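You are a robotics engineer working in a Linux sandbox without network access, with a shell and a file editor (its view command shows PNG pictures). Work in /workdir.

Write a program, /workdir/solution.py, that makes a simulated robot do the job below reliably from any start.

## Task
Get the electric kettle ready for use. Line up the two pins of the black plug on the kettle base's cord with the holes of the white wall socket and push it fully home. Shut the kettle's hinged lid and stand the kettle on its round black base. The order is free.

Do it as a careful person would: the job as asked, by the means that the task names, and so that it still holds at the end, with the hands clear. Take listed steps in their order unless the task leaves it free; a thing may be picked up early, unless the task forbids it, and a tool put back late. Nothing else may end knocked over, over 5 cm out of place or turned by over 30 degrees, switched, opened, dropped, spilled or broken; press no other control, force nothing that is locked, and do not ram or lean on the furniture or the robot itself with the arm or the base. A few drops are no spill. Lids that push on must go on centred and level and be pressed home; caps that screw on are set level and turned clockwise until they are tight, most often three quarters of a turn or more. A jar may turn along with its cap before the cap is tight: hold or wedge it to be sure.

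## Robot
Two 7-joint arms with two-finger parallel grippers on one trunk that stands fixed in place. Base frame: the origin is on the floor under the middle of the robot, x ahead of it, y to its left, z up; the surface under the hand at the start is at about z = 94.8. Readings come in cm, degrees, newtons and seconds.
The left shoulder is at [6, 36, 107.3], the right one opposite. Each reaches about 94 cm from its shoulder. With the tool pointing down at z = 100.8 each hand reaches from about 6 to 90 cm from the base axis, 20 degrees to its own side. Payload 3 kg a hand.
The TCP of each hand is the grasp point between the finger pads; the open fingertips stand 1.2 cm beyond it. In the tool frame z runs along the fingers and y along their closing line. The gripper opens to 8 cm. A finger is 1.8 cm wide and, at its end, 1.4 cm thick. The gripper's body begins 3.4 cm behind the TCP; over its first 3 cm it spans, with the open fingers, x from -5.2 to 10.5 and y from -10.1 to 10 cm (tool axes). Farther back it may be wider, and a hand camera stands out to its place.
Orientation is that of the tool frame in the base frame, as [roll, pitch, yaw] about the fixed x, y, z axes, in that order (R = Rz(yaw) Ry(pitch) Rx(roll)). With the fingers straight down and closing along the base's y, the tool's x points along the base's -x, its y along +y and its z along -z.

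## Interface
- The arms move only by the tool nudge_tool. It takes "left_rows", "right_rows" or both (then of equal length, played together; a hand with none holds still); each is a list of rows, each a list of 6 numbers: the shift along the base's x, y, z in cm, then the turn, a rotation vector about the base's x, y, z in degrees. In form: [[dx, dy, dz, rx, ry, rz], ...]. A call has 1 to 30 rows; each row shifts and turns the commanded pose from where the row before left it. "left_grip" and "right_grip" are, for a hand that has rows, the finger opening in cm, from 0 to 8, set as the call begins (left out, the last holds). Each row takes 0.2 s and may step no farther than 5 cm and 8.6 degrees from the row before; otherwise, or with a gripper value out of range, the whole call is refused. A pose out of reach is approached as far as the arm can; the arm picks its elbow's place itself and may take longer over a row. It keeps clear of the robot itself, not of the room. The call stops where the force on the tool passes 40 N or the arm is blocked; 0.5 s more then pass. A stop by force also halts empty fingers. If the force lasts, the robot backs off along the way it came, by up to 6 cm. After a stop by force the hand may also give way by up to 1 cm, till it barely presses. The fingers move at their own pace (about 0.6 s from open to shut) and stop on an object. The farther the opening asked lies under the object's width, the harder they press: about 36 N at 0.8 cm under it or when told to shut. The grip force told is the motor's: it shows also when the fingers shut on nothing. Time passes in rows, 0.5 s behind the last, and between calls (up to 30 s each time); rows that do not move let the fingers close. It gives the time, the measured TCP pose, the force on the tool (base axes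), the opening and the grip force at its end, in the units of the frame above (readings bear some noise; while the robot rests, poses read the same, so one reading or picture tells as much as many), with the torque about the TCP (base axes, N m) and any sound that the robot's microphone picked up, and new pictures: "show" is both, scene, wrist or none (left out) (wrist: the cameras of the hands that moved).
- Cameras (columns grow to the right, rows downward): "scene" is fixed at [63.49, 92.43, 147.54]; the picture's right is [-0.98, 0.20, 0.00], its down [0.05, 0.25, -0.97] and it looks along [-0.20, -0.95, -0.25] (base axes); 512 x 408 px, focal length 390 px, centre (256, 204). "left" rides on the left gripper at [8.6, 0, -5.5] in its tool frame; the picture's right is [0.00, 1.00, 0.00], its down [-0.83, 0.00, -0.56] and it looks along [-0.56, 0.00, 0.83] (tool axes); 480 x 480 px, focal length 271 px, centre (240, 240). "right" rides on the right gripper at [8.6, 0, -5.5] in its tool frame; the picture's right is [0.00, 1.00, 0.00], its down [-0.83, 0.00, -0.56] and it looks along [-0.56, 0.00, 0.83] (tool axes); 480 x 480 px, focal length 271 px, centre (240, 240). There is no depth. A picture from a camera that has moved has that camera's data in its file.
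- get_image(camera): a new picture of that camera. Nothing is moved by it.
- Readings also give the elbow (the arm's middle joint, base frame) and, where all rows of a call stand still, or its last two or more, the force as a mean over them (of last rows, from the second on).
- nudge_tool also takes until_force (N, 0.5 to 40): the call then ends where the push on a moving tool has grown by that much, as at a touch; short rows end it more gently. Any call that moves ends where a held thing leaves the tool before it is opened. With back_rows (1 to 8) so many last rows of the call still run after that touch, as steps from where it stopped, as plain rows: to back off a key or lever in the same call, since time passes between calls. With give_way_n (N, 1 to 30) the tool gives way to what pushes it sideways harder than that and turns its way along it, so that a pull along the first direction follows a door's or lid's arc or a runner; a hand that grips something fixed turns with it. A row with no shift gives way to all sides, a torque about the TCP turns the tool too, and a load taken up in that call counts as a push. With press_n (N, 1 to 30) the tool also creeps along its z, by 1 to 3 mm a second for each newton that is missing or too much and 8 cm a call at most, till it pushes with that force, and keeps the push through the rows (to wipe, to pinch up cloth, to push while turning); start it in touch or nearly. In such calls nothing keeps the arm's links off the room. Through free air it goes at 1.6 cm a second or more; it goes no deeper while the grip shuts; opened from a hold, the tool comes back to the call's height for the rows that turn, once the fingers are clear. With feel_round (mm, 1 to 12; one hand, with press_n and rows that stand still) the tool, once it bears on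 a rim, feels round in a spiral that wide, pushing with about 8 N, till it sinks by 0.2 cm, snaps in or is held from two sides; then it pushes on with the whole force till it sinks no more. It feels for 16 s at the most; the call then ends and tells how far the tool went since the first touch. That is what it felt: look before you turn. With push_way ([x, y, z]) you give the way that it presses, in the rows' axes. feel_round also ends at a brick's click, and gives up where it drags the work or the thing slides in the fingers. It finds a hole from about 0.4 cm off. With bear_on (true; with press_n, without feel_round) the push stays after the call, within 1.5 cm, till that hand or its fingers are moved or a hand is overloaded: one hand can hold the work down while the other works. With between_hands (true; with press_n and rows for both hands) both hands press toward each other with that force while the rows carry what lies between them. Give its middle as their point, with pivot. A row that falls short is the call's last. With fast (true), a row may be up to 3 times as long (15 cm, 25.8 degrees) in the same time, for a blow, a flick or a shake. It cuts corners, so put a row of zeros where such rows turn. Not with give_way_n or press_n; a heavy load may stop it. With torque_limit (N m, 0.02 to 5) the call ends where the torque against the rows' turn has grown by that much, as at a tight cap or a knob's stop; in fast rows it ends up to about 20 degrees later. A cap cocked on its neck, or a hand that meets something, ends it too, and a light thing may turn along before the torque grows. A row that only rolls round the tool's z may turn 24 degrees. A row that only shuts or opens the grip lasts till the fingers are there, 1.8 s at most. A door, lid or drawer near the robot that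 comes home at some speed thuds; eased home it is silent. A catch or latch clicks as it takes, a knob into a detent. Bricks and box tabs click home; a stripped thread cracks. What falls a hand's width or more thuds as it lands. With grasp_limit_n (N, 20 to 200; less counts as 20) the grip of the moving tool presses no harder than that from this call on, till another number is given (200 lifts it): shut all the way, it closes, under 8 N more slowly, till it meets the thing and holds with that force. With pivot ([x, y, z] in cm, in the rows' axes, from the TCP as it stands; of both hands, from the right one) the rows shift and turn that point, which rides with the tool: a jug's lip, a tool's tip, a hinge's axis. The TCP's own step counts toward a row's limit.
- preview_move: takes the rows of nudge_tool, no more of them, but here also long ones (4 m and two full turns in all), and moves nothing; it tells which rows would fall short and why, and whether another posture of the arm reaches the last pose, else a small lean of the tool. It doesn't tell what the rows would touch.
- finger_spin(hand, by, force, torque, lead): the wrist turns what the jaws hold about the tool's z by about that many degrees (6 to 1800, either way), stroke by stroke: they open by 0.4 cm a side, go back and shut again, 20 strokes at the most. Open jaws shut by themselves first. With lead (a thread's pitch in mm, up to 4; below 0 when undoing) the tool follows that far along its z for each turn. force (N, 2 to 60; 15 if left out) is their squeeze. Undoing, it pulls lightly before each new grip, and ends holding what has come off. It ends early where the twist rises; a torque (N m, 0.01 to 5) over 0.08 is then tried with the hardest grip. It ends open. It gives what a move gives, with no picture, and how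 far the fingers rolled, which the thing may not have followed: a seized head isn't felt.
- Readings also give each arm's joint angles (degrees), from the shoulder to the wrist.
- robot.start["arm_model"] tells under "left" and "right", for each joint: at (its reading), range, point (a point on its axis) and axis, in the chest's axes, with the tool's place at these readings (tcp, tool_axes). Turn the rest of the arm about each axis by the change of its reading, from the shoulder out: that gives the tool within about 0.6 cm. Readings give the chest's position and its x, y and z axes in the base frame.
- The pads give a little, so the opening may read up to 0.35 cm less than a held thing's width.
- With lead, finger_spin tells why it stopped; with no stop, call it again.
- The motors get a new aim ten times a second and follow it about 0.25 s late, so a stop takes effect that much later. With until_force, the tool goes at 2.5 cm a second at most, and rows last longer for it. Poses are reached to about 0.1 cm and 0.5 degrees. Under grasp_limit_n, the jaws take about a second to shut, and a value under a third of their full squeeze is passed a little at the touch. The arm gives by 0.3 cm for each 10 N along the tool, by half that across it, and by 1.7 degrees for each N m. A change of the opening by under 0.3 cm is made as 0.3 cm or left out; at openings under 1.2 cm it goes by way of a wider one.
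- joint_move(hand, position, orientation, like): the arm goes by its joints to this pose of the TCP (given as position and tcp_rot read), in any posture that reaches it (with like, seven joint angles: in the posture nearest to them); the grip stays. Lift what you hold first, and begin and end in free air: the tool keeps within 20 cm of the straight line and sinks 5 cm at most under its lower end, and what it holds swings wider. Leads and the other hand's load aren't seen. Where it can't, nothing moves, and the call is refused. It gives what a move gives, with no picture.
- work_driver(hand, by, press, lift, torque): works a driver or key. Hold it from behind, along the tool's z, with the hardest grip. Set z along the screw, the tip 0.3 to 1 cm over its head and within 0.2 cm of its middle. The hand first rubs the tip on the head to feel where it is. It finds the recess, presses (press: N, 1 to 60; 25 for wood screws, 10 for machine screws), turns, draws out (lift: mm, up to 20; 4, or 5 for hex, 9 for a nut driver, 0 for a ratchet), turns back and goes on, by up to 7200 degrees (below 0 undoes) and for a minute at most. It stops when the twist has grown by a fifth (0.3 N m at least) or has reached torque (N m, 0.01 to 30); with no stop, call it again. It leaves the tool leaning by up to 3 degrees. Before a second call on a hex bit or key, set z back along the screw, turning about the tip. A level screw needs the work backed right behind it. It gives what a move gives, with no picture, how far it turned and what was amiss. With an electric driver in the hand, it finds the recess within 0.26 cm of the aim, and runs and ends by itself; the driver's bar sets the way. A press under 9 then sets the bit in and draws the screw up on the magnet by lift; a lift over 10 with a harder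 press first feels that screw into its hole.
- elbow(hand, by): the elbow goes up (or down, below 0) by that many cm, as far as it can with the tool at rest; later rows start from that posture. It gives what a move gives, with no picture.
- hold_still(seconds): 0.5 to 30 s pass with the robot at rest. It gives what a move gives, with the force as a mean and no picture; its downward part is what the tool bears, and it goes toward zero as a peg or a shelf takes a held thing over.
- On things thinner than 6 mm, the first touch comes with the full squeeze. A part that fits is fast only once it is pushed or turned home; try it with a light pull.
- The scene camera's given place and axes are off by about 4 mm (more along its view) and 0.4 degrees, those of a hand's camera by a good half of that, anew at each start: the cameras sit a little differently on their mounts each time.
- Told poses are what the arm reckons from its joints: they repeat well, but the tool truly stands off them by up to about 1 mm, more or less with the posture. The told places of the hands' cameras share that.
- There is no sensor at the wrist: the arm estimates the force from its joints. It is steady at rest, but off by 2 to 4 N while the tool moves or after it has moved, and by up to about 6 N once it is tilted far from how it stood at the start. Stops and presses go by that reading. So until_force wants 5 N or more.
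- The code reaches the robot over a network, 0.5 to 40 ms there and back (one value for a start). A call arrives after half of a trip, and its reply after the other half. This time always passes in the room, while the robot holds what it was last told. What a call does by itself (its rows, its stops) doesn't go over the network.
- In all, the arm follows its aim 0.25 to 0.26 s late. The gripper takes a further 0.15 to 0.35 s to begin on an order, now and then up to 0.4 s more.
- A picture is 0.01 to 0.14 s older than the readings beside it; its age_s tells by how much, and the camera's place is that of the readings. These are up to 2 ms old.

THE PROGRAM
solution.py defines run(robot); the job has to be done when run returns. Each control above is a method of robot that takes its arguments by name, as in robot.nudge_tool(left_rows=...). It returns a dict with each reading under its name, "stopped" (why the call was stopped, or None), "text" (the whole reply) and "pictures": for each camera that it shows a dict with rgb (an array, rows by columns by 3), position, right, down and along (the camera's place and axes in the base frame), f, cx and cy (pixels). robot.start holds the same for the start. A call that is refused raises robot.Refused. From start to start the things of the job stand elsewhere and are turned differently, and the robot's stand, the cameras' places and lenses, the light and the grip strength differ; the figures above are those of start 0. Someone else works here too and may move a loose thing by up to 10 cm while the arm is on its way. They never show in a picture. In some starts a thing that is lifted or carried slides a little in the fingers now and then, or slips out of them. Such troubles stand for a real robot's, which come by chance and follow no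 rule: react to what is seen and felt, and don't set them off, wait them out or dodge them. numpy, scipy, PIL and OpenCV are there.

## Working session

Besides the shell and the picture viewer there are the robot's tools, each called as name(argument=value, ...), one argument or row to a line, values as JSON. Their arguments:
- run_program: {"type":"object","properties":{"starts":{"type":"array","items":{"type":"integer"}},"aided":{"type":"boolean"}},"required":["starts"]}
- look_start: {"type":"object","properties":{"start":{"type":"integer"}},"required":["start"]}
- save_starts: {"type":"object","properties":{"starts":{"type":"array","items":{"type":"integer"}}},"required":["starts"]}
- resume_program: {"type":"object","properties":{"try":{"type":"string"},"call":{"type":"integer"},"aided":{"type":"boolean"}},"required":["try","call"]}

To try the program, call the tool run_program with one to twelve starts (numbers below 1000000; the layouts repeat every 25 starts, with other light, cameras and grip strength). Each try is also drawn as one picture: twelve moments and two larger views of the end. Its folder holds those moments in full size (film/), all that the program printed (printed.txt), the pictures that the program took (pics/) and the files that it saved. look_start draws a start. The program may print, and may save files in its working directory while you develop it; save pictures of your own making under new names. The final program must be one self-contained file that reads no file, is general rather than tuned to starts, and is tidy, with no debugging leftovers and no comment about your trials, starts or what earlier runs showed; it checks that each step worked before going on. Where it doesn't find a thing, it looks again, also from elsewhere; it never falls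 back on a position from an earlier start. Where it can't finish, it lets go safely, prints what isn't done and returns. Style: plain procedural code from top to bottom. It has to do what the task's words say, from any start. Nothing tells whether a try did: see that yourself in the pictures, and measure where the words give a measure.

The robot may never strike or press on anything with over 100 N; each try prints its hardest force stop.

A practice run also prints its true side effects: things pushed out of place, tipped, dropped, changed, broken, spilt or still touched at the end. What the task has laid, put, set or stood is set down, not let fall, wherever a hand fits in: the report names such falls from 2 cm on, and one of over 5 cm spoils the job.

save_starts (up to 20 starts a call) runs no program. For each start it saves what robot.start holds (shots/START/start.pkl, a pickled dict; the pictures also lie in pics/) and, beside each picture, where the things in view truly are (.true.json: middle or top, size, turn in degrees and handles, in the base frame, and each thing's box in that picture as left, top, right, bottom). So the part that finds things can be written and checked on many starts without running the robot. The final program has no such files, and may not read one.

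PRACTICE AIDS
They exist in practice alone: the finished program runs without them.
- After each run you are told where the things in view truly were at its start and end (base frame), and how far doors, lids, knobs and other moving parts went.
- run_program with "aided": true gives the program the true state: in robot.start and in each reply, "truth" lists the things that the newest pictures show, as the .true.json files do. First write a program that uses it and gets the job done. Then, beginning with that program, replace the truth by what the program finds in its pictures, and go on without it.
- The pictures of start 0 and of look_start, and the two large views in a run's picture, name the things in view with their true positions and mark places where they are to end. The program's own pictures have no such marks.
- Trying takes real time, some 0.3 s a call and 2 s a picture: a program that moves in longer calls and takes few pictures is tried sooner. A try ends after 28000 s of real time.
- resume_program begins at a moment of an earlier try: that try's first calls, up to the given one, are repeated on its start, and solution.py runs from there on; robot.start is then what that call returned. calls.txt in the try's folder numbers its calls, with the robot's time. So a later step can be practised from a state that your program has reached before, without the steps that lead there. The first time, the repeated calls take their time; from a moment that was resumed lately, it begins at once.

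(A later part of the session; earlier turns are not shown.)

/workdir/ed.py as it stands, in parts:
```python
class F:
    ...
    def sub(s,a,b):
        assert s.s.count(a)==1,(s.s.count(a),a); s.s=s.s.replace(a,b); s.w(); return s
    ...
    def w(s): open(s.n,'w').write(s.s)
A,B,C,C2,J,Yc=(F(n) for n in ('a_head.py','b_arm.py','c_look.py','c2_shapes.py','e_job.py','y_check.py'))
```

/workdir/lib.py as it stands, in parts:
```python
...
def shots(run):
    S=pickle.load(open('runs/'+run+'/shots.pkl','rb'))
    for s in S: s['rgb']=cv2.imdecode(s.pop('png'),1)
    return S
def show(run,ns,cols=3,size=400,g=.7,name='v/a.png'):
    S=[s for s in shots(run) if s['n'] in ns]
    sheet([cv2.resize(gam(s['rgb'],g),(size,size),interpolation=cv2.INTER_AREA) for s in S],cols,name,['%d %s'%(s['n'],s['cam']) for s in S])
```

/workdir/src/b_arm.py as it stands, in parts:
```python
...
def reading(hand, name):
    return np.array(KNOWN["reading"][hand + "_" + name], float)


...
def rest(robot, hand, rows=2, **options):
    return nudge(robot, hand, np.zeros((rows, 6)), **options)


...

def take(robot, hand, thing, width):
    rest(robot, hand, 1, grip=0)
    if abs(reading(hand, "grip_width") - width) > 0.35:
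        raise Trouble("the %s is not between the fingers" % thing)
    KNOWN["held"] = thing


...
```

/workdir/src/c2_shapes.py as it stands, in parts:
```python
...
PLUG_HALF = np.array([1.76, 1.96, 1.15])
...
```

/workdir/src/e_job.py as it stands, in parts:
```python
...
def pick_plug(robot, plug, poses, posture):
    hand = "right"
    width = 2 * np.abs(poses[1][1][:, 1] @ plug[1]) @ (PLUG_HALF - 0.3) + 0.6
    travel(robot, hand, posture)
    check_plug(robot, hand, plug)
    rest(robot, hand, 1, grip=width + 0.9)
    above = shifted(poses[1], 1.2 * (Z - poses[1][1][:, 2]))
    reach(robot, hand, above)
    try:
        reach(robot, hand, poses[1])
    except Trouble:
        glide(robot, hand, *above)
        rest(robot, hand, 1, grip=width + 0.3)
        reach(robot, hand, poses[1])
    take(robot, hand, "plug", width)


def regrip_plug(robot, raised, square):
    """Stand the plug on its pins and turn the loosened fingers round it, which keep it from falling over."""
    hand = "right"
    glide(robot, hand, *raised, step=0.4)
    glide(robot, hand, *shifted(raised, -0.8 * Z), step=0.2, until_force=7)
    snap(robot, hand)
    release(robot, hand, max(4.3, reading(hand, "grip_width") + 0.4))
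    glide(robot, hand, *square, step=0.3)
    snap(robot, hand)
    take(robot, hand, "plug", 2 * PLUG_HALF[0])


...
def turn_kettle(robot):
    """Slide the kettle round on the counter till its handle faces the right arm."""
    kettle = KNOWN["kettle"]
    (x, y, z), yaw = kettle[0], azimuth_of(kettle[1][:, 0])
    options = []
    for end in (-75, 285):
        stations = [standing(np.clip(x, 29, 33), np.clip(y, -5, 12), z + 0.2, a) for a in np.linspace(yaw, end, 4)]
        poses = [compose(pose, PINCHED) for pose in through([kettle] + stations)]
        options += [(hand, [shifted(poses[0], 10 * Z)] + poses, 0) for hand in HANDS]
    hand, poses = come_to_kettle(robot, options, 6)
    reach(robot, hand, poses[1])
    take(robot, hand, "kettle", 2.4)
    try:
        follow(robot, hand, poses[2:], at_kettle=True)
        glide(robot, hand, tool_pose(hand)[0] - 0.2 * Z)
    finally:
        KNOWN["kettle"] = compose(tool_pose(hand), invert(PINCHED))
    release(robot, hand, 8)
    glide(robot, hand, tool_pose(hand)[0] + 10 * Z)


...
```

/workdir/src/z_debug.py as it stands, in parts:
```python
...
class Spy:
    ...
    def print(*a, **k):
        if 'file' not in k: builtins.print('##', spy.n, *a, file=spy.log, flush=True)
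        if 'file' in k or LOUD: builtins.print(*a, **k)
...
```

```bash
cd /workdir; cat src/c_look.py src/c2_shapes.py
```

```text
# ---------------------------------------------------------------- pictures

CAMERA_PLACE = np.array([8.6, 0, -5.5])
CAMERA_AXES = frame(np.array([-0.561, 0, 0.828]), Y)
MOUNTS = {}


def project(view, points):
    local = (points - view["at"]) @ view["axes"]
    return (view["centre"] + view["f"] * local[..., :2] / np.maximum(local[..., 2:], 0.1)).astype(np.float32)


def sample(view, points, layer="light"):
    """What the picture shows at these places; NaN where they are out of view or behind the fingers."""
    pixels = project(view, points)
    return ndimage.map_coordinates(view[layer], [pixels[..., 1], pixels[..., 0]], order=1, cval=np.nan)


def prepare(picture, camera, with_fingers=False):
    axes = np.array([picture["right"], picture["down"], picture["along"]]).T
    view = dict(camera=camera, at=picture["position"] + axes @ MOUNTS.get(camera, 0 * X), axes=axes,
                f=picture["f"], centre=np.array([picture["cx"], picture["cy"]]) - 0.5)
    light = cv2.GaussianBlur(np.asarray(picture["rgb"], np.float32), (0, 0), 0.7).max(2)
    if camera in HANDS and not with_fingers:
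        half = reading(camera, "grip_width") / 2
        for side in (1, -1):
            finger = np.array([(x * width, side * (half + y), z) for x in (1, -1) for width, y, z in
                               ((0.95, 0, 1.3), (0.95, 1.5, 1.3), (0.95, 0, -1.2), (1.6, 1.0, -4), (1.6, 3.2, -4))])
            outline = project(dict(view, at=CAMERA_PLACE, axes=CAMERA_AXES), finger)
            cv2.fillConvexPoly(light, cv2.convexHull(outline.astype(np.int32)), np.nan)
        light[450:] = np.nan
    return dict(view, light=light)


def snap(robot, hand):
    """A picture from the hand's camera, once the arm has come to rest."""
    return prepare(rest(robot, hand, show="wrist")["pictures"][hand], hand, KNOWN["held"] is not None)


def look(robot, hand, target, distance, directions, count=9):
    """Pictures of the target from the first directions (azimuth, elevation) that the hand can reach."""
    views = []
    for azimuth, elevation in directions:
        back = heading(azimuth, elevation)
        rolls = spin(back, np.arange(0, 360, 30)) @ frame(-back, heading(azimuth + 90)) @ CAMERA_AXES.T
        poses = [(target + distance * back - R @ CAMERA_PLACE, R) for R in rolls]
        posture, cost = cheapest([(hand, [pose], 0) for pose in poses if pose[0][2] > COUNTER + 9])[2:]
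        if len(views) < count and cost < 70 and clearance(hand, posture)[0] > 3:
            travel(robot, hand, posture)
            views.append(snap(robot, hand))
    return views


# ---------------------------------------------------------------- shapes and their outlines
# A shape is an array of short pieces of rounded edges. Each has a place, a direction, the normals of the
# two faces that meet there (zero for a free tube), a radius, and a shade: 1 if it is darker than what lies
# behind it, -1 if lighter, 0 if it may be either.

def pieces(place, along, radius, shade=1, faces=(0 * X, 0 * X)):
    vectors = np.hstack(np.broadcast_arrays(place, along, *faces))
    return np.column_stack([vectors, np.broadcast_to(radius, len(vectors)), np.full(len(vectors), shade)])


def tube(start, end, radius, count, shade=1):
    place, along = np.linspace(start, end, count), unit(np.subtract(end, start))
    return np.vstack([pieces(place, side * along, radius, shade) for side in (1, -1)])


def rim(centre, axis, radius, count, shade=1, rounding=0.0):
    """The edge of a round face that looks along the axis."""
    out = spin(axis, np.arange(count) * 360 / count) @ unit(np.cross(axis, Y))
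    return pieces(centre + (radius - rounding) * out - rounding * axis, np.cross(axis, out), rounding, shade, (out, axis))


def puck(radius, low, high, count):
    return np.vstack([rim(high * Z, Z, radius, count), rim(low * Z, -Z, radius, count)])


def box(half, rounding, count, shade=1):
    half, edges = np.diag(half - rounding), []
    for i in range(3):
        for a in (half[i - 1], -half[i - 1]):
            for b in (half[i - 2], -half[i - 2]):
                k = np.concatenate([[-1, -1], np.linspace(-1, 1, count), [1, 1]])[:, None]
                out = unit(unit(a) + np.outer([-1.7, -0.6] + [0] * count + [0.6, 1.7], unit(half[i])))
                edges.append(pieces(a + b + k * half[i], np.cross(out, unit(b)), rounding, shade, (out, unit(b))))
    return np.vstack(edges)


def outline(view, shape, p, R):
    """Points of the outline in this view, the ways across it from dark to light, and which are part of it."""
    place = np.asarray(p)[..., None, :] + shape[:, :3] @ R.T
    across = np.cross(shape[:, 3:6] @ R.T, place - view["at"])
    nearness = np.minimum(0.7, shape[:, 12:13] / norm(across, axis=-1, keepdims=True))
    across, radius = unit(across), shape[:, 12:13] / np.sqrt(1 - nearness ** 2)
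    first, second = (np.sum(across * (shape[:, i:i + 3] @ R.T), -1) for i in (6, 9))
    across *= np.where(first + second < 0, -1, 1)[..., None]
    return place + radius * across, np.where(shape[:, 13:] < 0, -across, across), first * second >= 0


def match(views, shape, p, R, slack):
    """How well the pictures show the outline, from 0 to 1, for one place or many."""
    total, count = 0.0, 0.0
    for view in views:
        point, across, shown = outline(view, shape, p, R)
        dark, light = (sample(view, point + k * across) for k in (-slack, slack))
        contrast = np.tanh(3 * np.log((light + 8) / (dark + 8)))
        contrast = np.where(shape[:, 13], contrast, np.abs(contrast))
        total += np.nansum(shown * np.maximum(contrast, -0.3), -1) / shown.sum(-1)
        count += np.sum(shown * np.where(np.isnan(contrast), 0.4, 1), -1) / shown.sum(-1)
    return total / count


def fit(views, shape, pose, reaches, give, loose=0.1):
    """Draw the outline to the edges within ever smaller reaches (pixels); gives the pose and the mended views.

    give tells how far the pose may well shift and turn, loose how far a camera may sit off its told place.
    """
    p, R = pose
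    cameras = sorted({view["camera"] for view in views})
    give = np.concatenate([give[:3], np.radians(give[3:])] + [[0.7 if c == "scene" else loose] * 3 for c in cameras])
    moved = np.zeros(len(give))
    for reach in reaches:
        steps, half = np.linspace(-reach, reach, 21), max(0.8, reach / 12)
        rows, gaps, weights = [], [], []
        for view in views:
            own = slice(6 + 3 * cameras.index(view["camera"]), 9 + 3 * cameras.index(view["camera"]))
            view = dict(view, at=view["at"] + view["axes"] @ moved[own])
            point, across, shown = outline(view, shape, p, R)
            point, across = point[shown], across[shown]
            pixel = norm(point - view["at"], axis=1, keepdims=True) / view["f"]
            dark, light = (sample(view, point + (steps + k)[:, None, None] * pixel * across) for k in (-half, half))
            edge = np.nan_to_num((light - dark) / np.sqrt(light + dark + 16))
            edge = np.where(shape[shown, 13], np.maximum(edge, 0), np.abs(edge))
            liking = (np.sqrt(edge) * np.exp(-(steps / reach) ** 2)[:, None]).argmax(0)
            near = edge ** 3 * (np.abs(steps[:, None] - steps[liking]) <= 1.9 * half) + 1e-9
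            row = np.zeros((len(point), len(give)))
            row[:, :3], row[:, 3:6], row[:, own] = across, np.cross(point - p, across), -across @ view["axes"]
            rows.append(row / pixel)
            gaps.append(steps @ near / near.sum(0))
            weights.append(np.tanh(2 * edge[liking, np.arange(len(point))]) ** 2)
        rows, gaps, weights = (np.concatenate(part) for part in (rows, gaps, weights))
        step = np.zeros(len(give))
        for _ in range(4):
            trust = weights / (0.3 + (0.25 * reach) ** 2 + (gaps - rows @ step) ** 2)
            step = np.linalg.solve(rows.T * trust @ rows + np.diag(give ** -2), rows.T * trust @ gaps - moved / give ** 2)
        moved += step
        p, R = p + step[:3], Rot.from_rotvec(step[3:6]).as_matrix() @ R
    seen = [dict(view, at=view["at"] + view["axes"] @ moved[6:].reshape(-1, 3)[cameras.index(view["camera"])])
            for view in views]
    return (p, R), seen


def best_places(views, shape, centre, span, step, count, R=np.eye(3)):
    """The places on a level grid round the centre where a shape matches best."""
    x, y = np.meshgrid(np.arange(-span[0], span[0], step), np.arange(-span[1], span[1], step))
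    grid = centre + np.stack([x, y, 0 * x], -1)
    score = match(views, shape, grid, R, 0.8 * step)
    peaks = score == ndimage.maximum_filter(score, 5)
    return grid[peaks][np.argsort(-score[peaks])[:count]]


KETTLE_BODY = np.vstack([rim(19.6 * Z, -Z, 5.85, 28), rim(19.6 * Z, Z, 5.85, 14), rim(1.2 * Z, -Z, 7.62, 28, -1),
                         tube(3 * Z, 17 * Z, np.linspace(7.44, 6.1, 7), 7, 0)])
KETTLE_HANDLE = np.vstack([tube([7.5, 0, 17.9], [10.3, 0, 17.9], 1.15, 4), tube([12.3, 0, 15], [12.7, 0, 7], 1.05, 7),
                           tube([10.3, 0, 4.3], [8.6, 0, 3.7], 1.1, 2)])
KETTLE = np.vstack([KETTLE_BODY, KETTLE_HANDLE])
KETTLE_CLOSE = np.vstack([tube([12.29, 0, 14.5], [12.71, 0, 7.5], 1.06, 14), rim(1.5 * Z, -Z, 7.69, 60, -1),
                          tube(2 * Z, 17 * Z, np.linspace(7.67, 6.19, 14), 14, 0)])
OPEN_LID = np.vstack([rim(np.array([5.3, 0, 25.9]), side * heading(0, 8), 5.85, 24) for side in (1, -1)])
BASE = np.vstack([puck(8.92, -1.7, 0.5, 48)] + [rim(-0.1 * Z, side * Z, 7.9, 36, 0) for side in (1, -1)])
HOLES = np.vstack([rim(y * Y, side * X, 0.28, 10) for y in (-0.95, 0.95) for side in (1, -1)])
PLUG_LUMP = puck(2.0, -1.1, 1.1, 16)
PLUG_HALF = np.array([1.76, 1.96, 1.15])
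PLUG_BODY = box(PLUG_HALF, 0.48, 6)
PLUG_EDGES = box(PLUG_HALF, 0.48, 9, 0)
PLUG_STUB = tube([0, -2.3, 0.1], [0, -3.2, 0.1], 0.55, 5)
PLUG_PINS = np.vstack([tube([x, 0, -1.5], [x, 0, -2.9], 0.22, 9, 0) for x in (-0.95, 0.95)])
PIN_TIPS = np.vstack([rim(np.array([x, 0, -3.1]), -Z, 0.22, 10, 0, 0.22) for x in (-0.95, 0.95)])
PLUG = np.vstack([PLUG_BODY, PLUG_STUB])
SEATED = frame(-X, -Y)


# ---------------------------------------------------------------- finding things

def first_of(found):
    return max(found, key=lambda entry: entry[0])


def measure_mount(view, hand):
    """How far the hand's camera sits off its told place, by where the dark pads meet the white fingers."""
    half = reading(hand, "grip_width") / 2
    seams = []
    for side in (1, -1):
        corner = np.array([0.88, side * (half + 0.92), -0.445])
        seams += [pieces(corner + np.linspace(0.2 * way, 1.5 * way, 10), sense * side * way, 0)
                  for way, sense in ((Z, -1), (-X, 1))]
    seams = np.vstack(seams)
    seen = fit([view], seams, tool_pose(hand), (20, 14, 9, 6, 4, 2), [0.001] * 6, 0.3)[1]
    if match(seen, seams, *tool_pose(hand), 0.08) > 0.5:
        MOUNTS[hand] = (seen[0]["at"] - view["at"]) @ view["axes"]


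def kettle_in(views, centre, span):
    """How well the kettle matches at its likeliest pose near the centre, that pose, and the mended views."""
    found, turns = [], spin(Z, np.arange(0, 360, 4))
    for p in best_places(views, KETTLE_BODY, centre, span, 1.0, 4):
        (p, upright), seen = fit(views, KETTLE_BODY, (p, np.eye(3)), (10, 6, 3), [3, 3, 0.5, 2, 2, 0.01])
        R = upright @ turns[np.argmax([match(seen, KETTLE_HANDLE, p, upright @ R, 0.6) for R in turns])]
        pose, seen = fit(views, KETTLE, (p, R), (4, 3, 2, 2), [3, 3, 0.3, 1, 1, 20])
        found.append((match(seen, KETTLE, *pose, 0.35), pose, seen))
    return first_of(found)


def base_in(views, centre, span):
    found = []
    for up in (0, 1.8):
        for p in best_places(views, BASE, np.append(centre[:2], COUNTER + 1.7 + up), span, 0.7, 4):
            pose, seen = fit(views, BASE, (p, np.eye(3)), (6, 4, 3, 2), [3, 3, 1, 1, 1, 0.01])
            found.append((match(seen, BASE, *pose, 0.3), pose[0]))
    return first_of(found)


def socket_in(views):
    """The likeliest place of two small dark holes side by side in a bright face."""
    grid = np.moveaxis(np.mgrid[82:108:0.4, -55:15:0.19, COUNTER + 3:COUNTER + 20:0.25], 0, -1)
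    ring = cv2.circle(np.zeros((11, 11), np.uint8), (5, 5), 5, 1)
    score = 0
    for view in views:
        light = np.nan_to_num(view["light"]) + 1
        low, high = cv2.erode(light, ring), cv2.dilate(light, ring)
        spots = cv2.dilate(np.clip(2 * low - high - light, 0, 50), np.ones((4, 4)))
        spot = np.nan_to_num(sample(dict(view, light=spots), grid))
        score = score + np.sqrt(np.minimum(spot[:, 10:], spot[:, :-10]))
    p = grid[np.unravel_index(score.argmax(), score.shape)] + 0.95 * Y
    pose, seen = fit(views, HOLES, (p, np.eye(3)), (4, 3, 2), [1, 1, 1, 0.01, 0.01, 0.01])
    return match(seen, HOLES, *pose, 0.25), pose[0]


def unhidden(view, part, p, R):
    """The pieces of a part of the plug that its body does not hide."""
    rays = part[:, :3] + np.linspace(0.3, 5, 16)[:, None, None] * unit((view["at"] - p) @ R - part[:, :3])
    return part[~np.all(np.abs(rays) < PLUG_HALF, -1).any(0)]


def resting_height(R):
    """How high the middle of the plug's body is over the surface that it rests on."""
    return max(np.abs(R[2]) @ PLUG_HALF, 3.1 * R[2, 2] + 0.95 * abs(R[2, 0]))


def plug_likeness(views, p, R):
    """How well the body, the cord's stub and the pins show, and how well the plug could rest like that."""
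    score = (match(views, PLUG_BODY, p, R, 0.15) + match(views, PLUG_EDGES, p, R, 0.1)) / 2 + 0.1 * R[2, 2]
    for view in views:
        for part, chance in ((PLUG_STUB, 0.2), (PLUG_PINS, 0.35)):
            shown = unhidden(view, part, p, R)
            if len(shown):
                score += (match([view], shown, p, R, 0.13) - chance) * len(shown) / len(part) / len(views) / 2
    afloat = p[2] - resting_height(R) - COUNTER
    return score - np.clip(abs(afloat) / 2 - 0.05, 0, 0.2) - max(0, -afloat - 0.5)


def plug_in_views(views, centre, span):
    """Fit the plug's body from many first guesses; then see on which faces its cord and its pins are."""
    bodies = []
    for yaw in range(0, 180, 20):
        for R in spin(Z, yaw) @ np.concatenate([spin(X, [0, 25, -25, 50, -50]), spin(Y, [30, -30, 60, -60])]):
            for p in best_places(views, PLUG_BODY, np.append(centre[:2], COUNTER + 2.8), span, 0.5, 2, R):
                pose, seen = fit(views, PLUG_BODY, (p, R), (7, 5, 4, 3, 2), [2, 2, 2, 30, 30, 30])
                bodies.append((match(seen, PLUG_BODY, *pose, 0.15) + match(seen, PLUG_EDGES, *pose, 0.1), pose))
    found = []
    while bodies and len(found) < 40:
        p, R = first_of(bodies)[1]
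        bodies = [(score, pose) for score, pose in bodies if abs(pose[1][:, 2] @ R[:, 2]) < 0.93 or norm(pose[0] - p) > 1]
        for turned in R @ np.concatenate([spin(Z, np.arange(0, 360, 90)) @ spin(X, flip) for flip in (0, 180)]):
            pose, seen = fit(views, PLUG, (p, turned), (4, 3, 2), [1, 1, 1, 10, 10, 10])
            found.append((plug_likeness(seen, *pose), pose))
    print("plug total", np.sort([f[0] for f in found])[:-3:-1], "up", first_of(found)[1][1][2])
    return first_of(found)


def spot_kettle(views):
    KNOWN["kettle"] = kettle_in(views, np.array([55, 0, COUNTER]), (40, 50))[1]


def note_kettle(pose, views):
    """Keep the kettle's pose, squared up with the counter if it stands there, and whether its lid is open."""
    p, R = pose
    if abs(p[2] - COUNTER) < 0.6 and tilt_of(R) < 2:
        p, R = np.append((p + 12 * R[:, 2])[:2], COUNTER), spin(Z, azimuth_of(R[:, 0]))
    KNOWN["kettle"], KNOWN["lid open"] = (p, R), match(views, OPEN_LID, *pose, 0.4) > 0.3


def find_kettle(robot):
    """Look at the kettle from several sides."""
    for turn in (0, 20, -20):
        at, views = KNOWN["kettle"][0], []
        hands = (KNOWN["hand"], other_hand(KNOWN["hand"])) if at[0] < 55 else ("right",)
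        for hand in hands:
            side = np.sign(ARMS[hand]["point"][0][1])
            directions = [(side * azimuth + turn, 50) for azimuth in (95, 30, 150, 120, 180, 215)]
            views += look(robot, hand, at + 14 * Z, 38, directions, 4 // len(hands))
        if len(views) > 1:
            score, pose, seen = kettle_in(views, at, (18, 18))
            if score > 0.45 and min(match([view], KETTLE, *pose, 0.35) for view in seen) > 0.25:
                return note_kettle(pose, seen)
        views = views[-1:] + look(robot, "right", np.array([50, -5, COUNTER + 10]), 50, [(200, 75), (260, 65)])
        spot_kettle(views + [prepare(rest(robot, "right", show="scene")["pictures"]["scene"], "scene")])
    raise Trouble("the kettle is not to be seen")


def survey(robot):
    """Search the back of the counter for the socket and the base."""
    for y in (-16, -34, 2):
        middle = np.array([82, y, COUNTER + 3])
        views = look(robot, "right", middle, 40, [(160, 42), (185, 55), (215, 42), (190, 82)])
        if len(views) > 1:
            (holes, socket), (disc, base) = socket_in(views), base_in(views, middle, (22, 32))
            if holes > 0.5 and disc > 0.42:
                KNOWN["socket"], KNOWN["base"] = socket, base
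                return
    raise Trouble("the socket and the base are not to be seen")


def find_base(robot):
    for distance in (27, 38, 45):
        views = look(robot, "right", KNOWN["base"], distance, [(165, 45), (225, 50), (195, 75), (140, 55)], 3)
        if len(views) > 1:
            score, base = base_in(views, KNOWN["base"], (distance - 14, distance - 14))
            if score > 0.42:
                KNOWN["base"] = base
                return
    raise Trouble("the base is not to be seen")


def spot_plug(views, tried):
    """Places of black lumps within the cord's reach of the base, the likeliest first."""
    places = best_places(views, PLUG_LUMP, np.append(KNOWN["base"][:2], COUNTER + 2.7), (32, 32), 0.6, 80)
    core = places[:, None] + 0.9 * np.vstack([np.eye(3), -np.eye(3)])
    shade = np.array([sample(view, core).mean(1) / np.nanpercentile(view["light"], 5) for view in views])
    black = (np.sum(shade < 2.2, 0) > 1) & (np.sum(shade > 2.2, 0) < len(views) / 5)
    away = norm(places - KNOWN["base"], axis=1)
    return [p for p in places[black & (away > 9) & (away < 32)] if all(norm(p - place) > 4 for place in tried)]


def find_plug(robot):
    """Look closely at one likely place after another."""
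    rest(robot, "right", 1, grip=8)
    middle = np.array([KNOWN["socket"][0] - 20, KNOWN["socket"][1], COUNTER + 2])
    views = look(robot, "right", middle, 36, [(130, 55), (185, 50), (240, 55), (190, 85)])
    tried, found = [], [(0, None)]
    while views and len(tried) < 5 and first_of(found)[0] < 0.65:
        places = spot_plug(views, tried)
        if not places:
            break
        close = look(robot, "right", places[0], 19, [(190, 88), (130, 50), (185, 42), (245, 50), (160, 65), (215, 65)], 4)
        if len(close) > 1:
            found.append(plug_in_views(close, places[0], (4.5, 4.5)))
        tried.append(places[0])
        views += close
    if first_of(found)[0] < 0.57:
        raise Trouble("the plug is not to be seen")
    return first_of(found)[1]


def plug_gap(robot):
    """How far the plug stands out of the socket; infinite if it is not in it."""
    home = KNOWN["socket"] - 1.25 * X
    views = look(robot, "right", home, 20, [(180, 35), (215, 25), (150, 25), (200, 45), (165, 45), (195, 20)], 3)
    if len(views) < 2:
        raise Trouble("the socket is not to be seen")
    pose, seen = fit(views, PLUG, (home - 0.4 * X, SEATED), (14, 10, 6, 4, 3, 2), [1, 0.3, 0.3, 3, 3, 3])
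    print("plug_gap", match(seen, PLUG, *pose, 0.15), home - pose[0], turn_between(SEATED, pose[1]))
    if match(seen, PLUG, *pose, 0.15) < 0.5 or norm((pose[0] - home)[1:]) > 0.8:
        return np.inf
    return home[0] - pose[0][0]


def refit(view, shape, pose, slack):
    """A thing's pose from one close view, given about where it is, and how well it matches."""
    pixels = view["f"] / norm(pose[0] + pose[1] @ shape[:, :3].mean(0) - view["at"])
    reaches = np.geomspace(5 * slack * pixels, 2, 7)
    pose = fit([view], shape, pose, reaches, [0.3, 0.3, 0.3, 4, 4, 4], 0.001)[0]
    return match([view], shape, *pose, slack), pose


def check_kettle(robot, hand):
    score, pose = refit(snap(robot, hand), KETTLE, KNOWN["kettle"], 0.3)
    if score < .5: print("check_kettle", score, pose[0] + 15 * pose[1][:, 2] - on_kettle(0, 15))
    if score < 0.3 or norm(pose[0] + 15 * pose[1][:, 2] - on_kettle(0, 15)) > 1.2:
        raise Trouble("the kettle has been moved")


def check_plug(robot, hand, plug):
    score, pose = refit(snap(robot, hand), PLUG_EDGES, plug, 0.1)
    if score < .6: print("check_plug", score, pose[0] - plug[0])
    if score < 0.35 or norm(pose[0] - plug[0]) > 0.9:
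        raise Trouble("the plug has been moved")


def held_plug_in(view, plug):
    """The plug between the pads, where it may have slid and pitched."""
    p, R = plug
    found = []
    for off in np.random.default_rng(0).normal(size=(300, 4)) * np.linspace(0.2, 2.4, 300)[:, None]:
        guess = p + off[:3] * [0.25, 0.06, 0.25], spin(Y, 9 * off[3]) @ R
        shape = np.vstack([PLUG_EDGES, unhidden(view, PLUG_PINS, *guess), unhidden(view, PIN_TIPS, *guess)])
        pose = fit([view], shape, guess, (8, 6, 4, 3, 2, 2), [0.5, 0.2, 0.5, 0.3, 6, 0.3], 0.001)[0]
        odd = (norm(pose[0] - p) / 6) ** 2 + (norm(turn_between(R, pose[1])) / 120) ** 2
        found.append((match([view], shape, *pose, 0.035) - odd, pose))
    return first_of(found)


def plug_before_socket(robot, hand, held, socket):
    """The plug's pose in the tool's frame, and the socket's place from the same picture if its holes show."""
    view, tool = snap(robot, hand), tool_pose(hand)
    holes = fit([view], HOLES, (socket, np.eye(3)), (14, 10, 6, 4, 2, 2), [0.3, 1, 1, 0.01, 0.01, 0.01], 0.001)[0]
    score, plug = held_plug_in(view, compose(tool, held))
    if score < .6 or match([view], HOLES, *holes, 0.15) < .9: print("plug_before_socket", score, match([view], HOLES, *holes, 0.15), holes[0] - KNOWN["socket"])
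    if score < 0.25:
        raise Trouble("the plug is not to be made out between the fingers")
    return compose(invert(tool), plug), holes[0] if match([view], HOLES, *holes, 0.15) > 0.75 else socket


def kettle_grasp(robot, hand, grasp):
    """The tool's pose in the frame of the held kettle, which may have slid and swung since it was grasped."""
    view, (p, R) = snap(robot, hand), tool_pose(hand)
    shape, found = KETTLE_CLOSE - np.pad(grasp[0], (0, 11)), []
    for roll in (0, -10, 10, -20, 20):
        for pitch, slide in ((0, 0.1), (-4, 0.1), (-4, 0.5), (-12, 0.5)):
            guess = p, R @ grasp[1].T @ spin(X, roll) @ spin(Y, pitch)
            pose = fit([view], shape, guess, (30, 20, 14, 10, 7, 5, 3, 3), [slide] * 3 + [5] * 3, 0.001)[0]
            found.append((match([view], shape, *pose, 0.1) - 0.2 * norm(pose[0] - p), pose))
    score, pose = first_of(found)
    kettle = shifted(pose, -pose[1] @ grasp[0])
    if score < 0.55 or tilt_of(kettle[1]) > 2.5 or norm(pose[0] - p) > .3: print("kettle_grasp", score, (p - kettle[0]) @ kettle[1], tilt_of(kettle[1]))
    if score < 0.3:
        raise Trouble("the kettle hangs askew")
    return compose(invert(kettle), (p, R))
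```

```bash
cd /workdir; cat src/x_init.py src/y_check.py src/z_debug.py build.sh rs.sh sm.sh lg.sh pl.sh ed.py lib.py; ls; ls runs 2>/dev/null | tail -20
```

```text
def init(robot,hand='right'):
    warnings.filterwarnings("ignore", "Gimbal lock")
    KNOWN.update({"reading": robot.start, "sounds": "", "hand": hand, "held": None, "socket": None, "lid open": False})
    d=dict(robot.start,left_tcp_rot=[180,0,180],right_tcp_rot=[180,0,180])
    KNOWN['kettle']=(np.array([30,5,COUNTER]),np.eye(3))
    for h in HANDS: ARMS[h]=build_arm(d,h)
    for h in HANDS:
        sh=ARMS[h]['point'][0]; o=heading(35*np.sign(sh[1])); 
        ARMS[h]['aside']=plan(h,[(sh+42*o+32*Z,frame(-Z,-o))])[1][0]
    rest(robot,hand,1,show='both')
    KNOWN['kettle']=_tk(); KNOWN['socket']=np.array(_T('wall socket')['centre'])-1.1*X; KNOWN['base']=np.array(_T('kettle base','top')['top'])
    for h in HANDS:
        if reading(h,'grip_width')>7.5: measure_mount(prepare(rest(robot,h,show='wrist')['pictures'][h],h,True),h)


# ---- dev: compare with the truth
HELP = False
def _T(name,key='centre'): return TRUTH.get(name+key)
def _tk():
    k=_T('kettle'); at=np.array(k['centre'])-3.15*heading(k['yaw']); at[2]=k['foot_top_z'][0]; return at,spin(Z,k['yaw'])
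def _tp():
    t=_T('kettle plug'); return np.array(t['centre'])+.95*Z,spin(Z,t['yaw'])
def _wrap(name,after):
    f=globals()[name]
    def g(*a,**k):
        r=f(*a,**k)
        if TRUTH:
            x=after(r,*a)
            if x is not None and HELP: print('HELPED',name); return x
        return r
    globals()[name]=g
def _e(p,t): return np.round(p[0]-t[0],1),np.round(turn_between(t[1],p[1])@t[1])
def _fk(r,*a):
    e=_e(KNOWN['kettle'],_tk()); w=KNOWN['lid open']!=(_T('kettle lid')['now']>10)
    if w or norm(e[0])>.3 or norm(e[1])>2: print('E kettle',*e,'LID WRONG' if w else '')
def _sp(r,*a):
    d=[round(norm(p-_tp()[0])) for p in r[:4]]
    if not d or d[0]>2: print('E spot',d)
def _pl(r,*a): print('E plug %.2f'%r[0],*_e(r[1],_tp()),_T('kettle plug')['tilt'])
def _ba(r,*a):
    t=np.array(_T('kettle base','top')['top'])
    if norm(r[1]-t)>.3 or r[0]<.55: print('E base %.2f'%r[0],(r[1]-t).round(1))
def _so(r,*a):
    t=np.array(_T('wall socket')['centre'])-1.1*X
    if norm(r[1]-t)>.3 or r[0]<.8: print('E socket %.2f'%r[0],(r[1]-t).round(1))
def _pb(r,*a):
    p=compose(tool_pose('right'),r[0]); t=np.array(_T('wall socket')['centre'])-1.1*X
    print('E inhand',(p[0]-.95*p[1][:,2]-_T('kettle plug')['centre']-(r[1]-t)).round(1),turn_between(SEATED,p[1]).round(0)[1],_T('kettle plug')['tilt'])
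for n,f in dict(find_kettle=_fk,spot_plug=_sp,plug_in_views=_pl,base_in=_ba,socket_in=_so,plug_before_socket=_pb).items(): _wrap(n,f)


# ---- development harness (not part of the final program)
import pickle, traceback, inspect
TRUTH = {}
_run = run
class Spy:
    def __init__(s, robot):
        s.r = robot; s.start = robot.start; s.Refused = robot.Refused; s.n = 0; s.shots = []; s.log = open('log.txt', 'w')
        s.seen(robot.start, 'start', {})
    def seen(s, r, name, kw):
        st = [f.function for f in inspect.stack(0)[2:]]
        st = [f for f in st[:st.index('run')] if f not in ('nudge', 'rest', 'call', 'g', 'attempt')][::-1] if 'run' in st else []
        tr = r.get('truth') or []
        for t in tr: TRUTH[t['name'] + ('top' if 'top' in t else 'centre')] = t
        if 'clock' in r: s.last = {k: v for k, v in r.items() if k not in ('pictures', 'text', 'truth')}
        for c, p in (r.get('pictures') or {}).items():
            q = {k: v for k, v in p.items() if k != 'rgb'}
            q.update(png=cv2.imencode('.png', p['rgb'])[1], cam=c, n=s.n, stack=st, truth=dict(TRUTH), fresh=[t['name'] for t in tr], reading=s.last)
            s.shots.append(q)
        h = kw.get('hand') or ('left' if 'left_rows' in kw else 'right')
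        if 'clock' in r:
            extra = ' '.join('%s%s/%s/%s' % (t['name'][-4:], t['centre'], t['yaw'], t['tilt']) for t in tr if t['name'] in ('kettle', 'kettle plug'))
            print(s.n, r['clock'], '>'.join(st), h[0], r[h + '_position'], np.round(r[h + '_joint angles']).astype(int).tolist(), 'F', r[h + '_force'], 'M', r[h + '_torque'], 'w', r[h + '_grip_width'], r.get('heard') or '', (r['stopped'] or '')[:90], extra, file=s.log, flush=True)
    def __getattr__(s, name):
        def call(**kw):
            s.n += 1
            try: r = getattr(s.r, name)(**kw)
            except s.Refused:
                s.n -= 1; print('REFUSED', {k: np.round(v, 1).tolist() for k, v in kw.items() if k in ('position', 'like')}); raise
            s.seen(r, name, kw); return r
        return call
def run(robot):
    np.set_printoptions(precision=2, suppress=True)
    spy = Spy(robot)
    global print
    import builtins
    def print(*a, **k):
        if 'file' not in k: builtins.print('##', spy.n, *a, file=spy.log, flush=True)
        if 'file' in k or LOUD: builtins.print(*a, **k)
    try:
        MAIN(spy)
    except Exception:
        print(traceback.format_exc()); builtins.print('CRASH')
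    finally:
        pickle.dump(spy.shots, open('shots.pkl', 'wb'))
MAIN = _run
LOUD = False
cat src/a_head.py src/b_arm.py src/c_look.py src/c2_shapes.py src/e_job.py src/y_check.py src/z_debug.py > solution.py
sh build.sh; cat src/x_init.py >> solution.py; printf '\ndef MAIN(robot):\n    init(robot); %s\n' "$1" >> solution.py
for d in $(ls -d runs/* | tail -$1); do echo "== $d: $(grep '^##' $d/log.txt | grep -E "${2:-.}" | cut -c4-${3:-130} | sed 's/  */ /g; s/\[ /[/g; s/ \]/]/g; s/\(\.[0-9][0-9]\)[0-9]*/\1/g; s/\.\([] ]\)/\1/g' | tr '\n' '|')"; done
# usage: lg.sh run from to
awk -v a=$2 -v b=$3 '($1=="##"?$2:$1)>=a && ($1=="##"?$2:$1)<=b' runs/$1/log.txt | sed 's/ M \[[^]]*\]//; s/, /,/g; s/take_posture/tp/; s/stand_kettle>//; s/plug_in>//; s/the commanded pose.*//; s/ (right hand)//' | cut -c1-${4:-190}
r=${2:-$(ls runs | tail -1)}; grep -E "$1" runs/$r/log.txt | grep -v -e travel -e '^##' | sed 's/ [0-9.]* [a-z_>A-Z]*grasp_plug>/ /; s/ \[[-0-9, ]*\] F/ F/; s/ M \[[^]]*\]//; s/ttle.*//; s/, /,/g; s/(right hand).*plug/plug/' | cut -c1-150
class F:
    def __init__(s,n): s.n='src/'+n; s.s=open(s.n).read()
    def sub(s,a,b):
        assert s.s.count(a)==1,(s.s.count(a),a); s.s=s.s.replace(a,b); s.w(); return s
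    def cut(s,a,b,new):
        i=s.s.index(a); j=s.s.index(b,i) if b else len(s.s); s.s=s.s[:i]+new+s.s[j:]; s.w(); return s
    def w(s): open(s.n,'w').write(s.s)
A,B,C,C2,J,Yc=(F(n) for n in ('a_head.py','b_arm.py','c_look.py','c2_shapes.py','e_job.py','y_check.py'))
import pickle, json, os, glob, numpy as np, cv2
def load(s):
    d=pickle.load(open(f'shots/{s}/start.pkl','rb'))
    T={}
    for c in ['scene','right','left']:
        for t in json.load(open(f'shots/{s}/pics/000_{c}.true.json'))['things']:
            n=t['name']
            if 'top' in t: n+=' top'
            T.setdefault(n,dict(t))
            T[n]['box_'+c]=t.get('box')
    return d,T
def starts():
    return sorted(int(x) for x in os.listdir('shots') if os.path.exists(f'shots/{x}/start.pkl'))
def sheet(ims,cols,name,labels=None):
    h=max(i.shape[0] for i in ims); w=max(i.shape[1] for i in ims)
    rows=(len(ims)+cols-1)//cols
    S=np.zeros((rows*h,cols*w,3),np.uint8)
    for k,i in enumerate(ims):
        if i.ndim==2: i=np.dstack([i]*3)
        i=np.ascontiguousarray(i)
        if labels is not None: cv2.putText(i,str(labels[k]),(4,16),0,0.55,(255,255,0),2)
        S[k//cols*h:k//cols*h+i.shape[0],k%cols*w:k%cols*w+i.shape[1]]=i
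    cv2.imwrite(name,S[:,:,::-1])
def proj(p,X):
    X=np.asarray(X,float)-p['position']
    z=X@p['along']
    return np.stack([p['cx']+p['f']*(X@p['right'])/z,p['cy']+p['f']*(X@p['down'])/z],-1)
def rect(p,z,x0,x1,y0,y1,res):
    xs=np.arange(x0,x1,res); ys=np.arange(y0,y1,res)
    X,Y=np.meshgrid(xs,ys,indexing='ij')
    uv=proj(p,np.stack([X,Y,np.full_like(X,z)],-1)).astype(np.float32)-0.5
    return cv2.remap(p['rgb'],uv[...,0],uv[...,1],cv2.INTER_CUBIC)
def gam(im,g=0.6):
    return (255*(im/255.)**g).astype(np.uint8)
def pics(run):
    out=[]
    for f in sorted(glob.glob(run+'/pics/*.png')):
        p=json.load(open(f[:-4]+'.json')) if os.path.exists(f[:-4]+'.json') else {}
        for k in ['position','right','down','along']:
            if k in p: p[k]=np.array(p[k])
        p['rgb']=cv2.imread(f)[:,:,::-1].copy(); p['name']=os.path.basename(f)[:-4]; out.append(p)
    return out
def crop(im,u,v,r,size=480,g=0.6):
    M=np.array([[2*r/size,0,u-r+r/size-.5],[0,2*r/size,v-r+r/size-.5]])
    return gam(cv2.warpAffine(im,M,(size,size),flags=cv2.INTER_CUBIC|cv2.WARP_INVERSE_MAP),g)
def ray(p,u,v):
    d=p['along']+p['right']*(u-p['cx'])/p['f']+p['down']*(v-p['cy'])/p['f']; return d/np.linalg.norm(d)
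def hit(p,u,v,val,ax=2):
    d=ray(p,u,v); return p['position']+d*(val-p['position'][ax])/d[ax]
def plane(p,o,a,b,ra,rb,res,grid=1.0,g=.7):
    A,B=np.meshgrid(np.arange(*ra,res),np.arange(*rb,res)[::-1])
    uv=proj(p,np.asarray(o)+A[...,None]*np.asarray(a)+B[...,None]*np.asarray(b)).astype(np.float32)-.5
    im=gam(cv2.remap(p['rgb'],uv[...,0],uv[...,1],cv2.INTER_CUBIC),g).copy()
    for x in np.arange(np.ceil(ra[0]/grid)*grid,ra[1],grid):
        for y in np.arange(np.ceil(rb[0]/grid)*grid,rb[1],grid):
            c=(int(round((x-ra[0])/res)),im.shape[0]-1-int(round((y-rb[0])/res)))
            cv2.circle(im,c,2 if x%5==0 and y%5==0 else 1 if x%5==0 or y%5==0 else 0,(255,0,0) if x!=0 and y!=0 else (0,255,0),-1)
    return im
def shots(run):
    S=pickle.load(open('runs/'+run+'/shots.pkl','rb'))
    for s in S: s['rgb']=cv2.imdecode(s.pop('png'),1)
    return S
def show(run,ns,cols=3,size=400,g=.7,name='v/a.png'):
    S=[s for s in shots(run) if s['n'] in ns]
    sheet([cv2.resize(gam(s['rgb'],g),(size,size),interpolation=cv2.INTER_AREA) for s in S],cols,name,['%d %s'%(s['n'],s['cam']) for s in S])
a1.py
a2.py
build.sh
cal.py
cal2.py
cal3.py
cal4.py
cal5.py
cal6.py
cal7.py
cal8.py
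common.py
dbg.py
ed.py
fake.py
kin.py
lg.sh
lib.py
mkpl.py
old
pics
pl.sh
plan0.py
rs.sh
runs
shots
sm.sh
solution.py
src
start0
t1.py
t2.py
t3.py
t4.py
t5.py
t6.py
t7.py
tb.py
tk.py
tp.py
tp2.py
tp3.py
tp4.py
tp5.py
tp6.py
v
vd.py
009_start24
010_start0
010_start19
010_start24
010_start5
011_start19
012_start19
013_start19
014_start0
014_start24
014_start5
014_start6
015_start10
015_start11
015_start20
015_start24
015_start8
015_start9
016_start19
017_start19
```

```bash
cd /workdir; cat > /tmp/e.py <<'EOF'
from ed import *
B.sub('''def take(robot, hand, thing, width):
    rest(robot, hand, 1, grip=0)
    if abs(reading(hand, "grip_width") - width) > 0.35:
''','''def take(robot, hand, thing, widths):
    rest(robot, hand, 1, grip=0)
    if not min(widths) - 0.35 < reading(hand, "grip_width") < max(widths) + 0.35:
''')
J.sub('take(robot, hand, "plug", width)','take(robot, hand, "plug", [width, 2 * PLUG_HALF[np.argmax(across)]])')
J.sub('''    width = 2 * np.abs(poses[1][1][:, 1] @ plug[1]) @ (PLUG_HALF - 0.3) + 0.6
''','''    across = np.abs(poses[1][1][:, 1] @ plug[1])
    width = 2 * across @ (PLUG_HALF - 0.3) + 0.6
''')
J.sub('take(robot, hand, "plug", 2 * PLUG_HALF[0])','take(robot, hand, "plug", [2 * PLUG_HALF[0]])')
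J.s=J.s.replace('take(robot, hand, "kettle", 2.4)','take(robot, hand, "kettle", [2.4])'); J.w()
EOF
PYTHONPATH=. python /tmp/e.py; sh rs.sh "fetch_plug(robot); print(plug_gap(robot))"
```

```text
(no output)
```

resume_program(
  try="010_start19",
  call=46,
  aided=true,
)

```text
start 19: the program ran to its end; ended at 301 s after 117 calls; force stops 0; side effects: none; picture: runs/018_start19/film.png
truly, at the start (base frame, cm): kettle plug middle [78.0, -28.1, 96.8], turned 43.0 degrees; wall socket middle [100.2, -26.5, 103.6], turned -90.0 degrees; kettle lid middle [35.0, 12.3, 120.4], turned to 81.8 degrees (shut 0.0, open 82.0); kettle middle [36.0, 10.3, 104.6], turned 115.0 degrees; kettle base top [85.1, -10.6, 96.5], turned -94.0 degrees; kettle switch middle [43.7, 16.6, 97.0], turned to 0.0 degrees (shut 0.0, open 14.0)
truly, at the end (base frame, cm): kettle plug middle [83.9, -24.4, 96.8], turned 38.0 degrees; wall socket middle [100.2, -26.5, 103.6], turned -90.0 degrees; kettle lid middle [37.1, 7.8, 114.7], turned to -0.0 degrees (shut 0.0, open 82.0); kettle middle [36.0, 10.3, 104.6], turned 115.0 degrees; kettle base top [86.3, -8.7, 96.5], turned -75.0 degrees; kitchen scale middle [85.0, -40.1, 95.7], turned -89.0 degrees; kettle base cord middle [91.7, -21.4, 96.0]; kitchen scale tare button middle [76.5, -45.9, 96.7], slid to -0.0 (shut 0.0, open 0.2); dish cloth middle [63.2, -32.2, 94.9], its own corners [[52.8, -21.3, 95.1], [52.2, -42.0, 94.9], [73.1, -42.7, 94.9], [73.6, -22.0, 94.9]], 100% lying open; kettle base middle [86.3, -8.7, 95.9], turned -75.0 degrees; teacup middle [107.0, -32.0, 113.1], turned -40.0 degrees; teacup middle [107.0, -19.5, 113.1], turned -50.0 degrees; breaded croquette middle [61.5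, -8.0, 96.2]; breaded croquette middle [62.4, -2.6, 96.2]; teacup middle [107.0, -7.0, 113.1], turned -60.0 degrees; steel pan middle [61.5, 0.0, 96.8], turned -90.0 degrees
truly, parts that move: kettle lid turns from 0 (shut) to 82 (open) degrees: 81.8 at the start, -0 to 81.8 on the way, -0 at the end; kettle switch turns from 0 (shut) to 14 (open) degrees: 0 at the start, 0 to 0 on the way, 0 at the end; kitchen scale tare button slides from 0 (shut) to 2 (open) mm: -0 at the start, -0 to -0 on the way, -0 at the end
CRASH
```

```bash
cd /workdir; grep '^##' runs/018_start19/log.txt | cut -c1-150; tail -12 runs/018_start19/log.txt | cut -c1-200; sh pl.sh 'pick_plug|regrip|grasp_plug>follow|back_off' | awk 'NR>0' | head -70
```

```text
## 20 plug total [0.94 0.71] up [0.8  0.23 0.55]
## 20 E plug 0.94 [-0.2 -0.7 -0.4] [ 21. -53.   9.] 58
## 49 plug total [0.97 0.75] up [0.81 0.22 0.55]
## 49 E plug 0.97 [-0.2 -0.7 -0.4] [ 20. -54.  10.] 58
## 83 plug total [1.03 0.75] up [0.8  0.22 0.56]
## 83 E plug 1.03 [-0.2 -0.7 -0.4] [ 20. -52.  10.] 57
## 117 plug total [1.02 0.76] up [0.86 0.13 0.5 ]
## 117 E plug 1.02 [-0.2 -0.7 -0.6] [ 14. -59.   9.] 61
## 117 Traceback (most recent call last):
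  File "solution.py", line 1309, in run
    MAIN(spy)
    ~~~~^^^^^
  File "solution.py", line 1332, in MAIN
    init(robot); fetch_plug(robot); print(plug_gap(robot))
                 ~~~~~~~~~~^^^^^^^
  File "solution.py", line 1049, in fetch_plug
    poses = grasp_plug(robot)
  File "solution.py", line 998, in grasp_plug
    raise Trouble("the plug cannot be grasped as it lies")
<run_path>.Trouble: the plug cannot be grasped as it lies

23 pick_plug>check_plug>snap r [77.0,-29.11,101.18] F [-1.4,1.5,1.4] w 7.99   plug[78.0,-28.1,96.8]/43.0/58 
24 pick_plug r [77.0,-29.11,101.18] F [-1.4,1.5,1.4] w 4.88   plug[78.0,-28.1,96.8]/43.0/58 
25 pick_plug>reach>glide r [77.48,-29.34,100.22] F [-2.5,1.4,2.5] w 4.88   plug[78.0,-28.1,96.8]/43.0/58 
26 pick_plug>reach>glide r [77.64,-29.24,99.18] F [-2.6,1.1,3.8] w 4.88  stopped in row 5 plug[78.0,-28.1,96.8]/43.0/58 
27 pick_plug>glide r [77.49,-29.4,100.22] F [-1.9,2.1,0.6] w 4.88   plug[78.0,-28.1,96.8]/43.0/58 
28 pick_plug r [77.49,-29.41,100.23] F [-1.9,2.1,0.4] w 4.29   plug[78.0,-28.1,96.8]/43.0/58 
29 pick_plug>reach>glide r [77.69,-29.29,99.06] F [-3.0,2.7,1.4] w 4.29  stopped in row 5 plug[78.0,-28.1,96.8]/43.0/58 
30 back_off>release r [77.71,-29.2,99.26] F [-0.8,5.2,6.0] w 5.45   plug[78.0,-28.1,96.8]/43.0/58 
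31 back_off>glide r [75.76,-30.81,107.46] F [-1.0,1.5,-0.1] w 5.51   plug[78.0,-28.1,96.8]/43.0/58 
52 pick_plug>check_plug>snap r [76.34,-30.01,101.93] F [-2.5,3.6,-0.4] w 7.99   plug[78.0,-28.1,96.8]/43.0/58 
53 pick_plug r [76.34,-30.02,101.93] F [-2.5,3.6,-0.4] w 5.51   plug[78.0,-28.1,96.8]/43.0/58 
54 pick_plug>reach>glide r [76.71,-30.69,100.77] F [-2.6,3.8,0.0] w 5.51   plug[78.0,-28.1,96.8]/43.0/58 
55 pick_plug>reach>glide r [77.16,-29.98,98.67] F [-3.0,2.2,0.0] w 5.51   plug[78.0,-28.1,96.8]/43.0/58 
56 pick_plug>take r [77.13,-29.98,98.71] F [-3.9,1.4,-0.3] w 3.93   plug[78.0,-28.0,96.8]/58.0/62 
57 follow>take_posture r [77.14,-29.9,100.69] F [-1.7,2.3,-0.7] w 3.93   plug[78.0,-28.0,98.7]/58.0/62 
58 follow>take_posture r [77.79,-28.38,100.75] F [-3.1,-0.1,0.7] w 3.93   plug[78.4,-26.9,98.4]/59.0/48 
59 follow>take_posture r [78.6,-26.62,100.74] F [-4.0,-1.6,0.2] w 3.93   plug[78.9,-25.7,98.0]/59.0/34 
60 follow>take_posture r [79.39,-24.74,100.54] F [-3.2,0.5,2.3] w 3.93   plug[79.3,-24.4,97.7]/59.0/20 
61 follow>take_posture r [80.16,-23.0,100.18] F [0.1,-2.5,1.4] w 3.93   plug[79.8,-23.3,97.4]/59.0/8 
62 back_off>set_down>glide r [80.16,-23.07,99.8] F [-0.7,0.1,2.1] w 3.93  stopped in row 6 plug[79.8,-23.4,97.0]/59.0/7 
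63 back_off>release r [80.17,-23.05,99.72] F [-0.1,0.1,1.7] w 5.15   plug[80.2,-23.8,96.9]/49.0/56 
64 back_off>glide r [80.34,-22.41,104.18] F [-0.4,0.8,1.4] w 5.15   plug[81.0,-24.6,96.8]/35.0/57 
86 pick_plug>check_plug>snap r [79.97,-25.56,101.2] F [-2.9,0.3,1.7] w 7.99   plug[81.0,-24.6,96.8]/35.0/57 
87 pick_plug r [79.97,-25.56,101.21] F [-2.8,0.4,1.7] w 4.88   plug[81.0,-24.6,96.8]/35.0/57 
88 pick_plug>reach>glide r [80.4,-25.86,100.27] F [-3.0,0.9,1.9] w 4.88   plug[81.0,-24.6,96.8]/35.0/57 
89 pick_plug>reach>glide r [80.65,-25.52,97.93] F [-0.9,2.7,2.7] w 4.88   plug[81.0,-24.6,96.8]/35.0/57 
90 pick_plug>take r [80.66,-25.53,97.92] F [-0.8,2.7,2.7] w 4.22   plug[81.1,-24.6,96.8]/35.0/57 
91 regrip_plug>glide r [81.74,-23.36,99.42] F [-3.3,1.0,0.8] w 4.22   plug[81.7,-23.4,97.9]/53.0/14 
92 regrip_plug>glide r [81.7,-23.37,98.83] F [-2.3,1.1,1.1] w 4.22   plug[81.7,-23.4,97.3]/53.0/14 
93 regrip_plug>snap r [81.7,-23.38,98.83] F [-2.3,1.2,1.2] w 4.22   plug[81.7,-23.4,97.3]/53.0/14 
94 regrip_plug>release r [81.7,-23.34,98.8] F [-2.1,1.8,1.1] w 4.62   plug[82.0,-24.6,96.8]/35.0/58 
95 regrip_plug>glide r [82.07,-22.94,98.41] F [-1.1,0.2,3.2] w 4.62   plug[83.0,-24.1,96.6]/43.0/70 
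96 regrip_plug>snap r [82.08,-22.95,98.41] F [-1.2,0.5,3.2] w 4.62   plug[83.0,-24.1,96.6]/41.0/69 
97 regrip_plug>take r [82.06,-22.99,98.48] F [-1.4,0.0,3.9] w 2.38   plug[84.1,-23.6,96.6]/51.0/84 
98 back_off>release r [82.04,-23.0,98.35] F [-1.0,1.4,3.4] w 4.79   plug[83.9,-24.4,96.8]/38.0/61 
99 back_off>glide r [79.94,-21.37,106.83] F [-0.5,0.8,0.1] w 4.79   plug[83.9,-24.4,96.8]/38.0/61 
```

```bash
cd /workdir; python -c "
from lib import *
S=shots('018_start19'); print([s['n'] for s in S])
show('018_start19',[52,86,93,96,117,113],3,400)"
```

```text
[0, 1, 1, 2, 3, 6, 8, 10, 12, 14, 16, 18, 20, 23, 34, 36, 38, 40, 42, 44, 47, 49, 52, 68, 70, 72, 74, 76, 79, 81, 83, 86, 93, 96, 102, 104, 106, 108, 110, 112, 115, 117]
```

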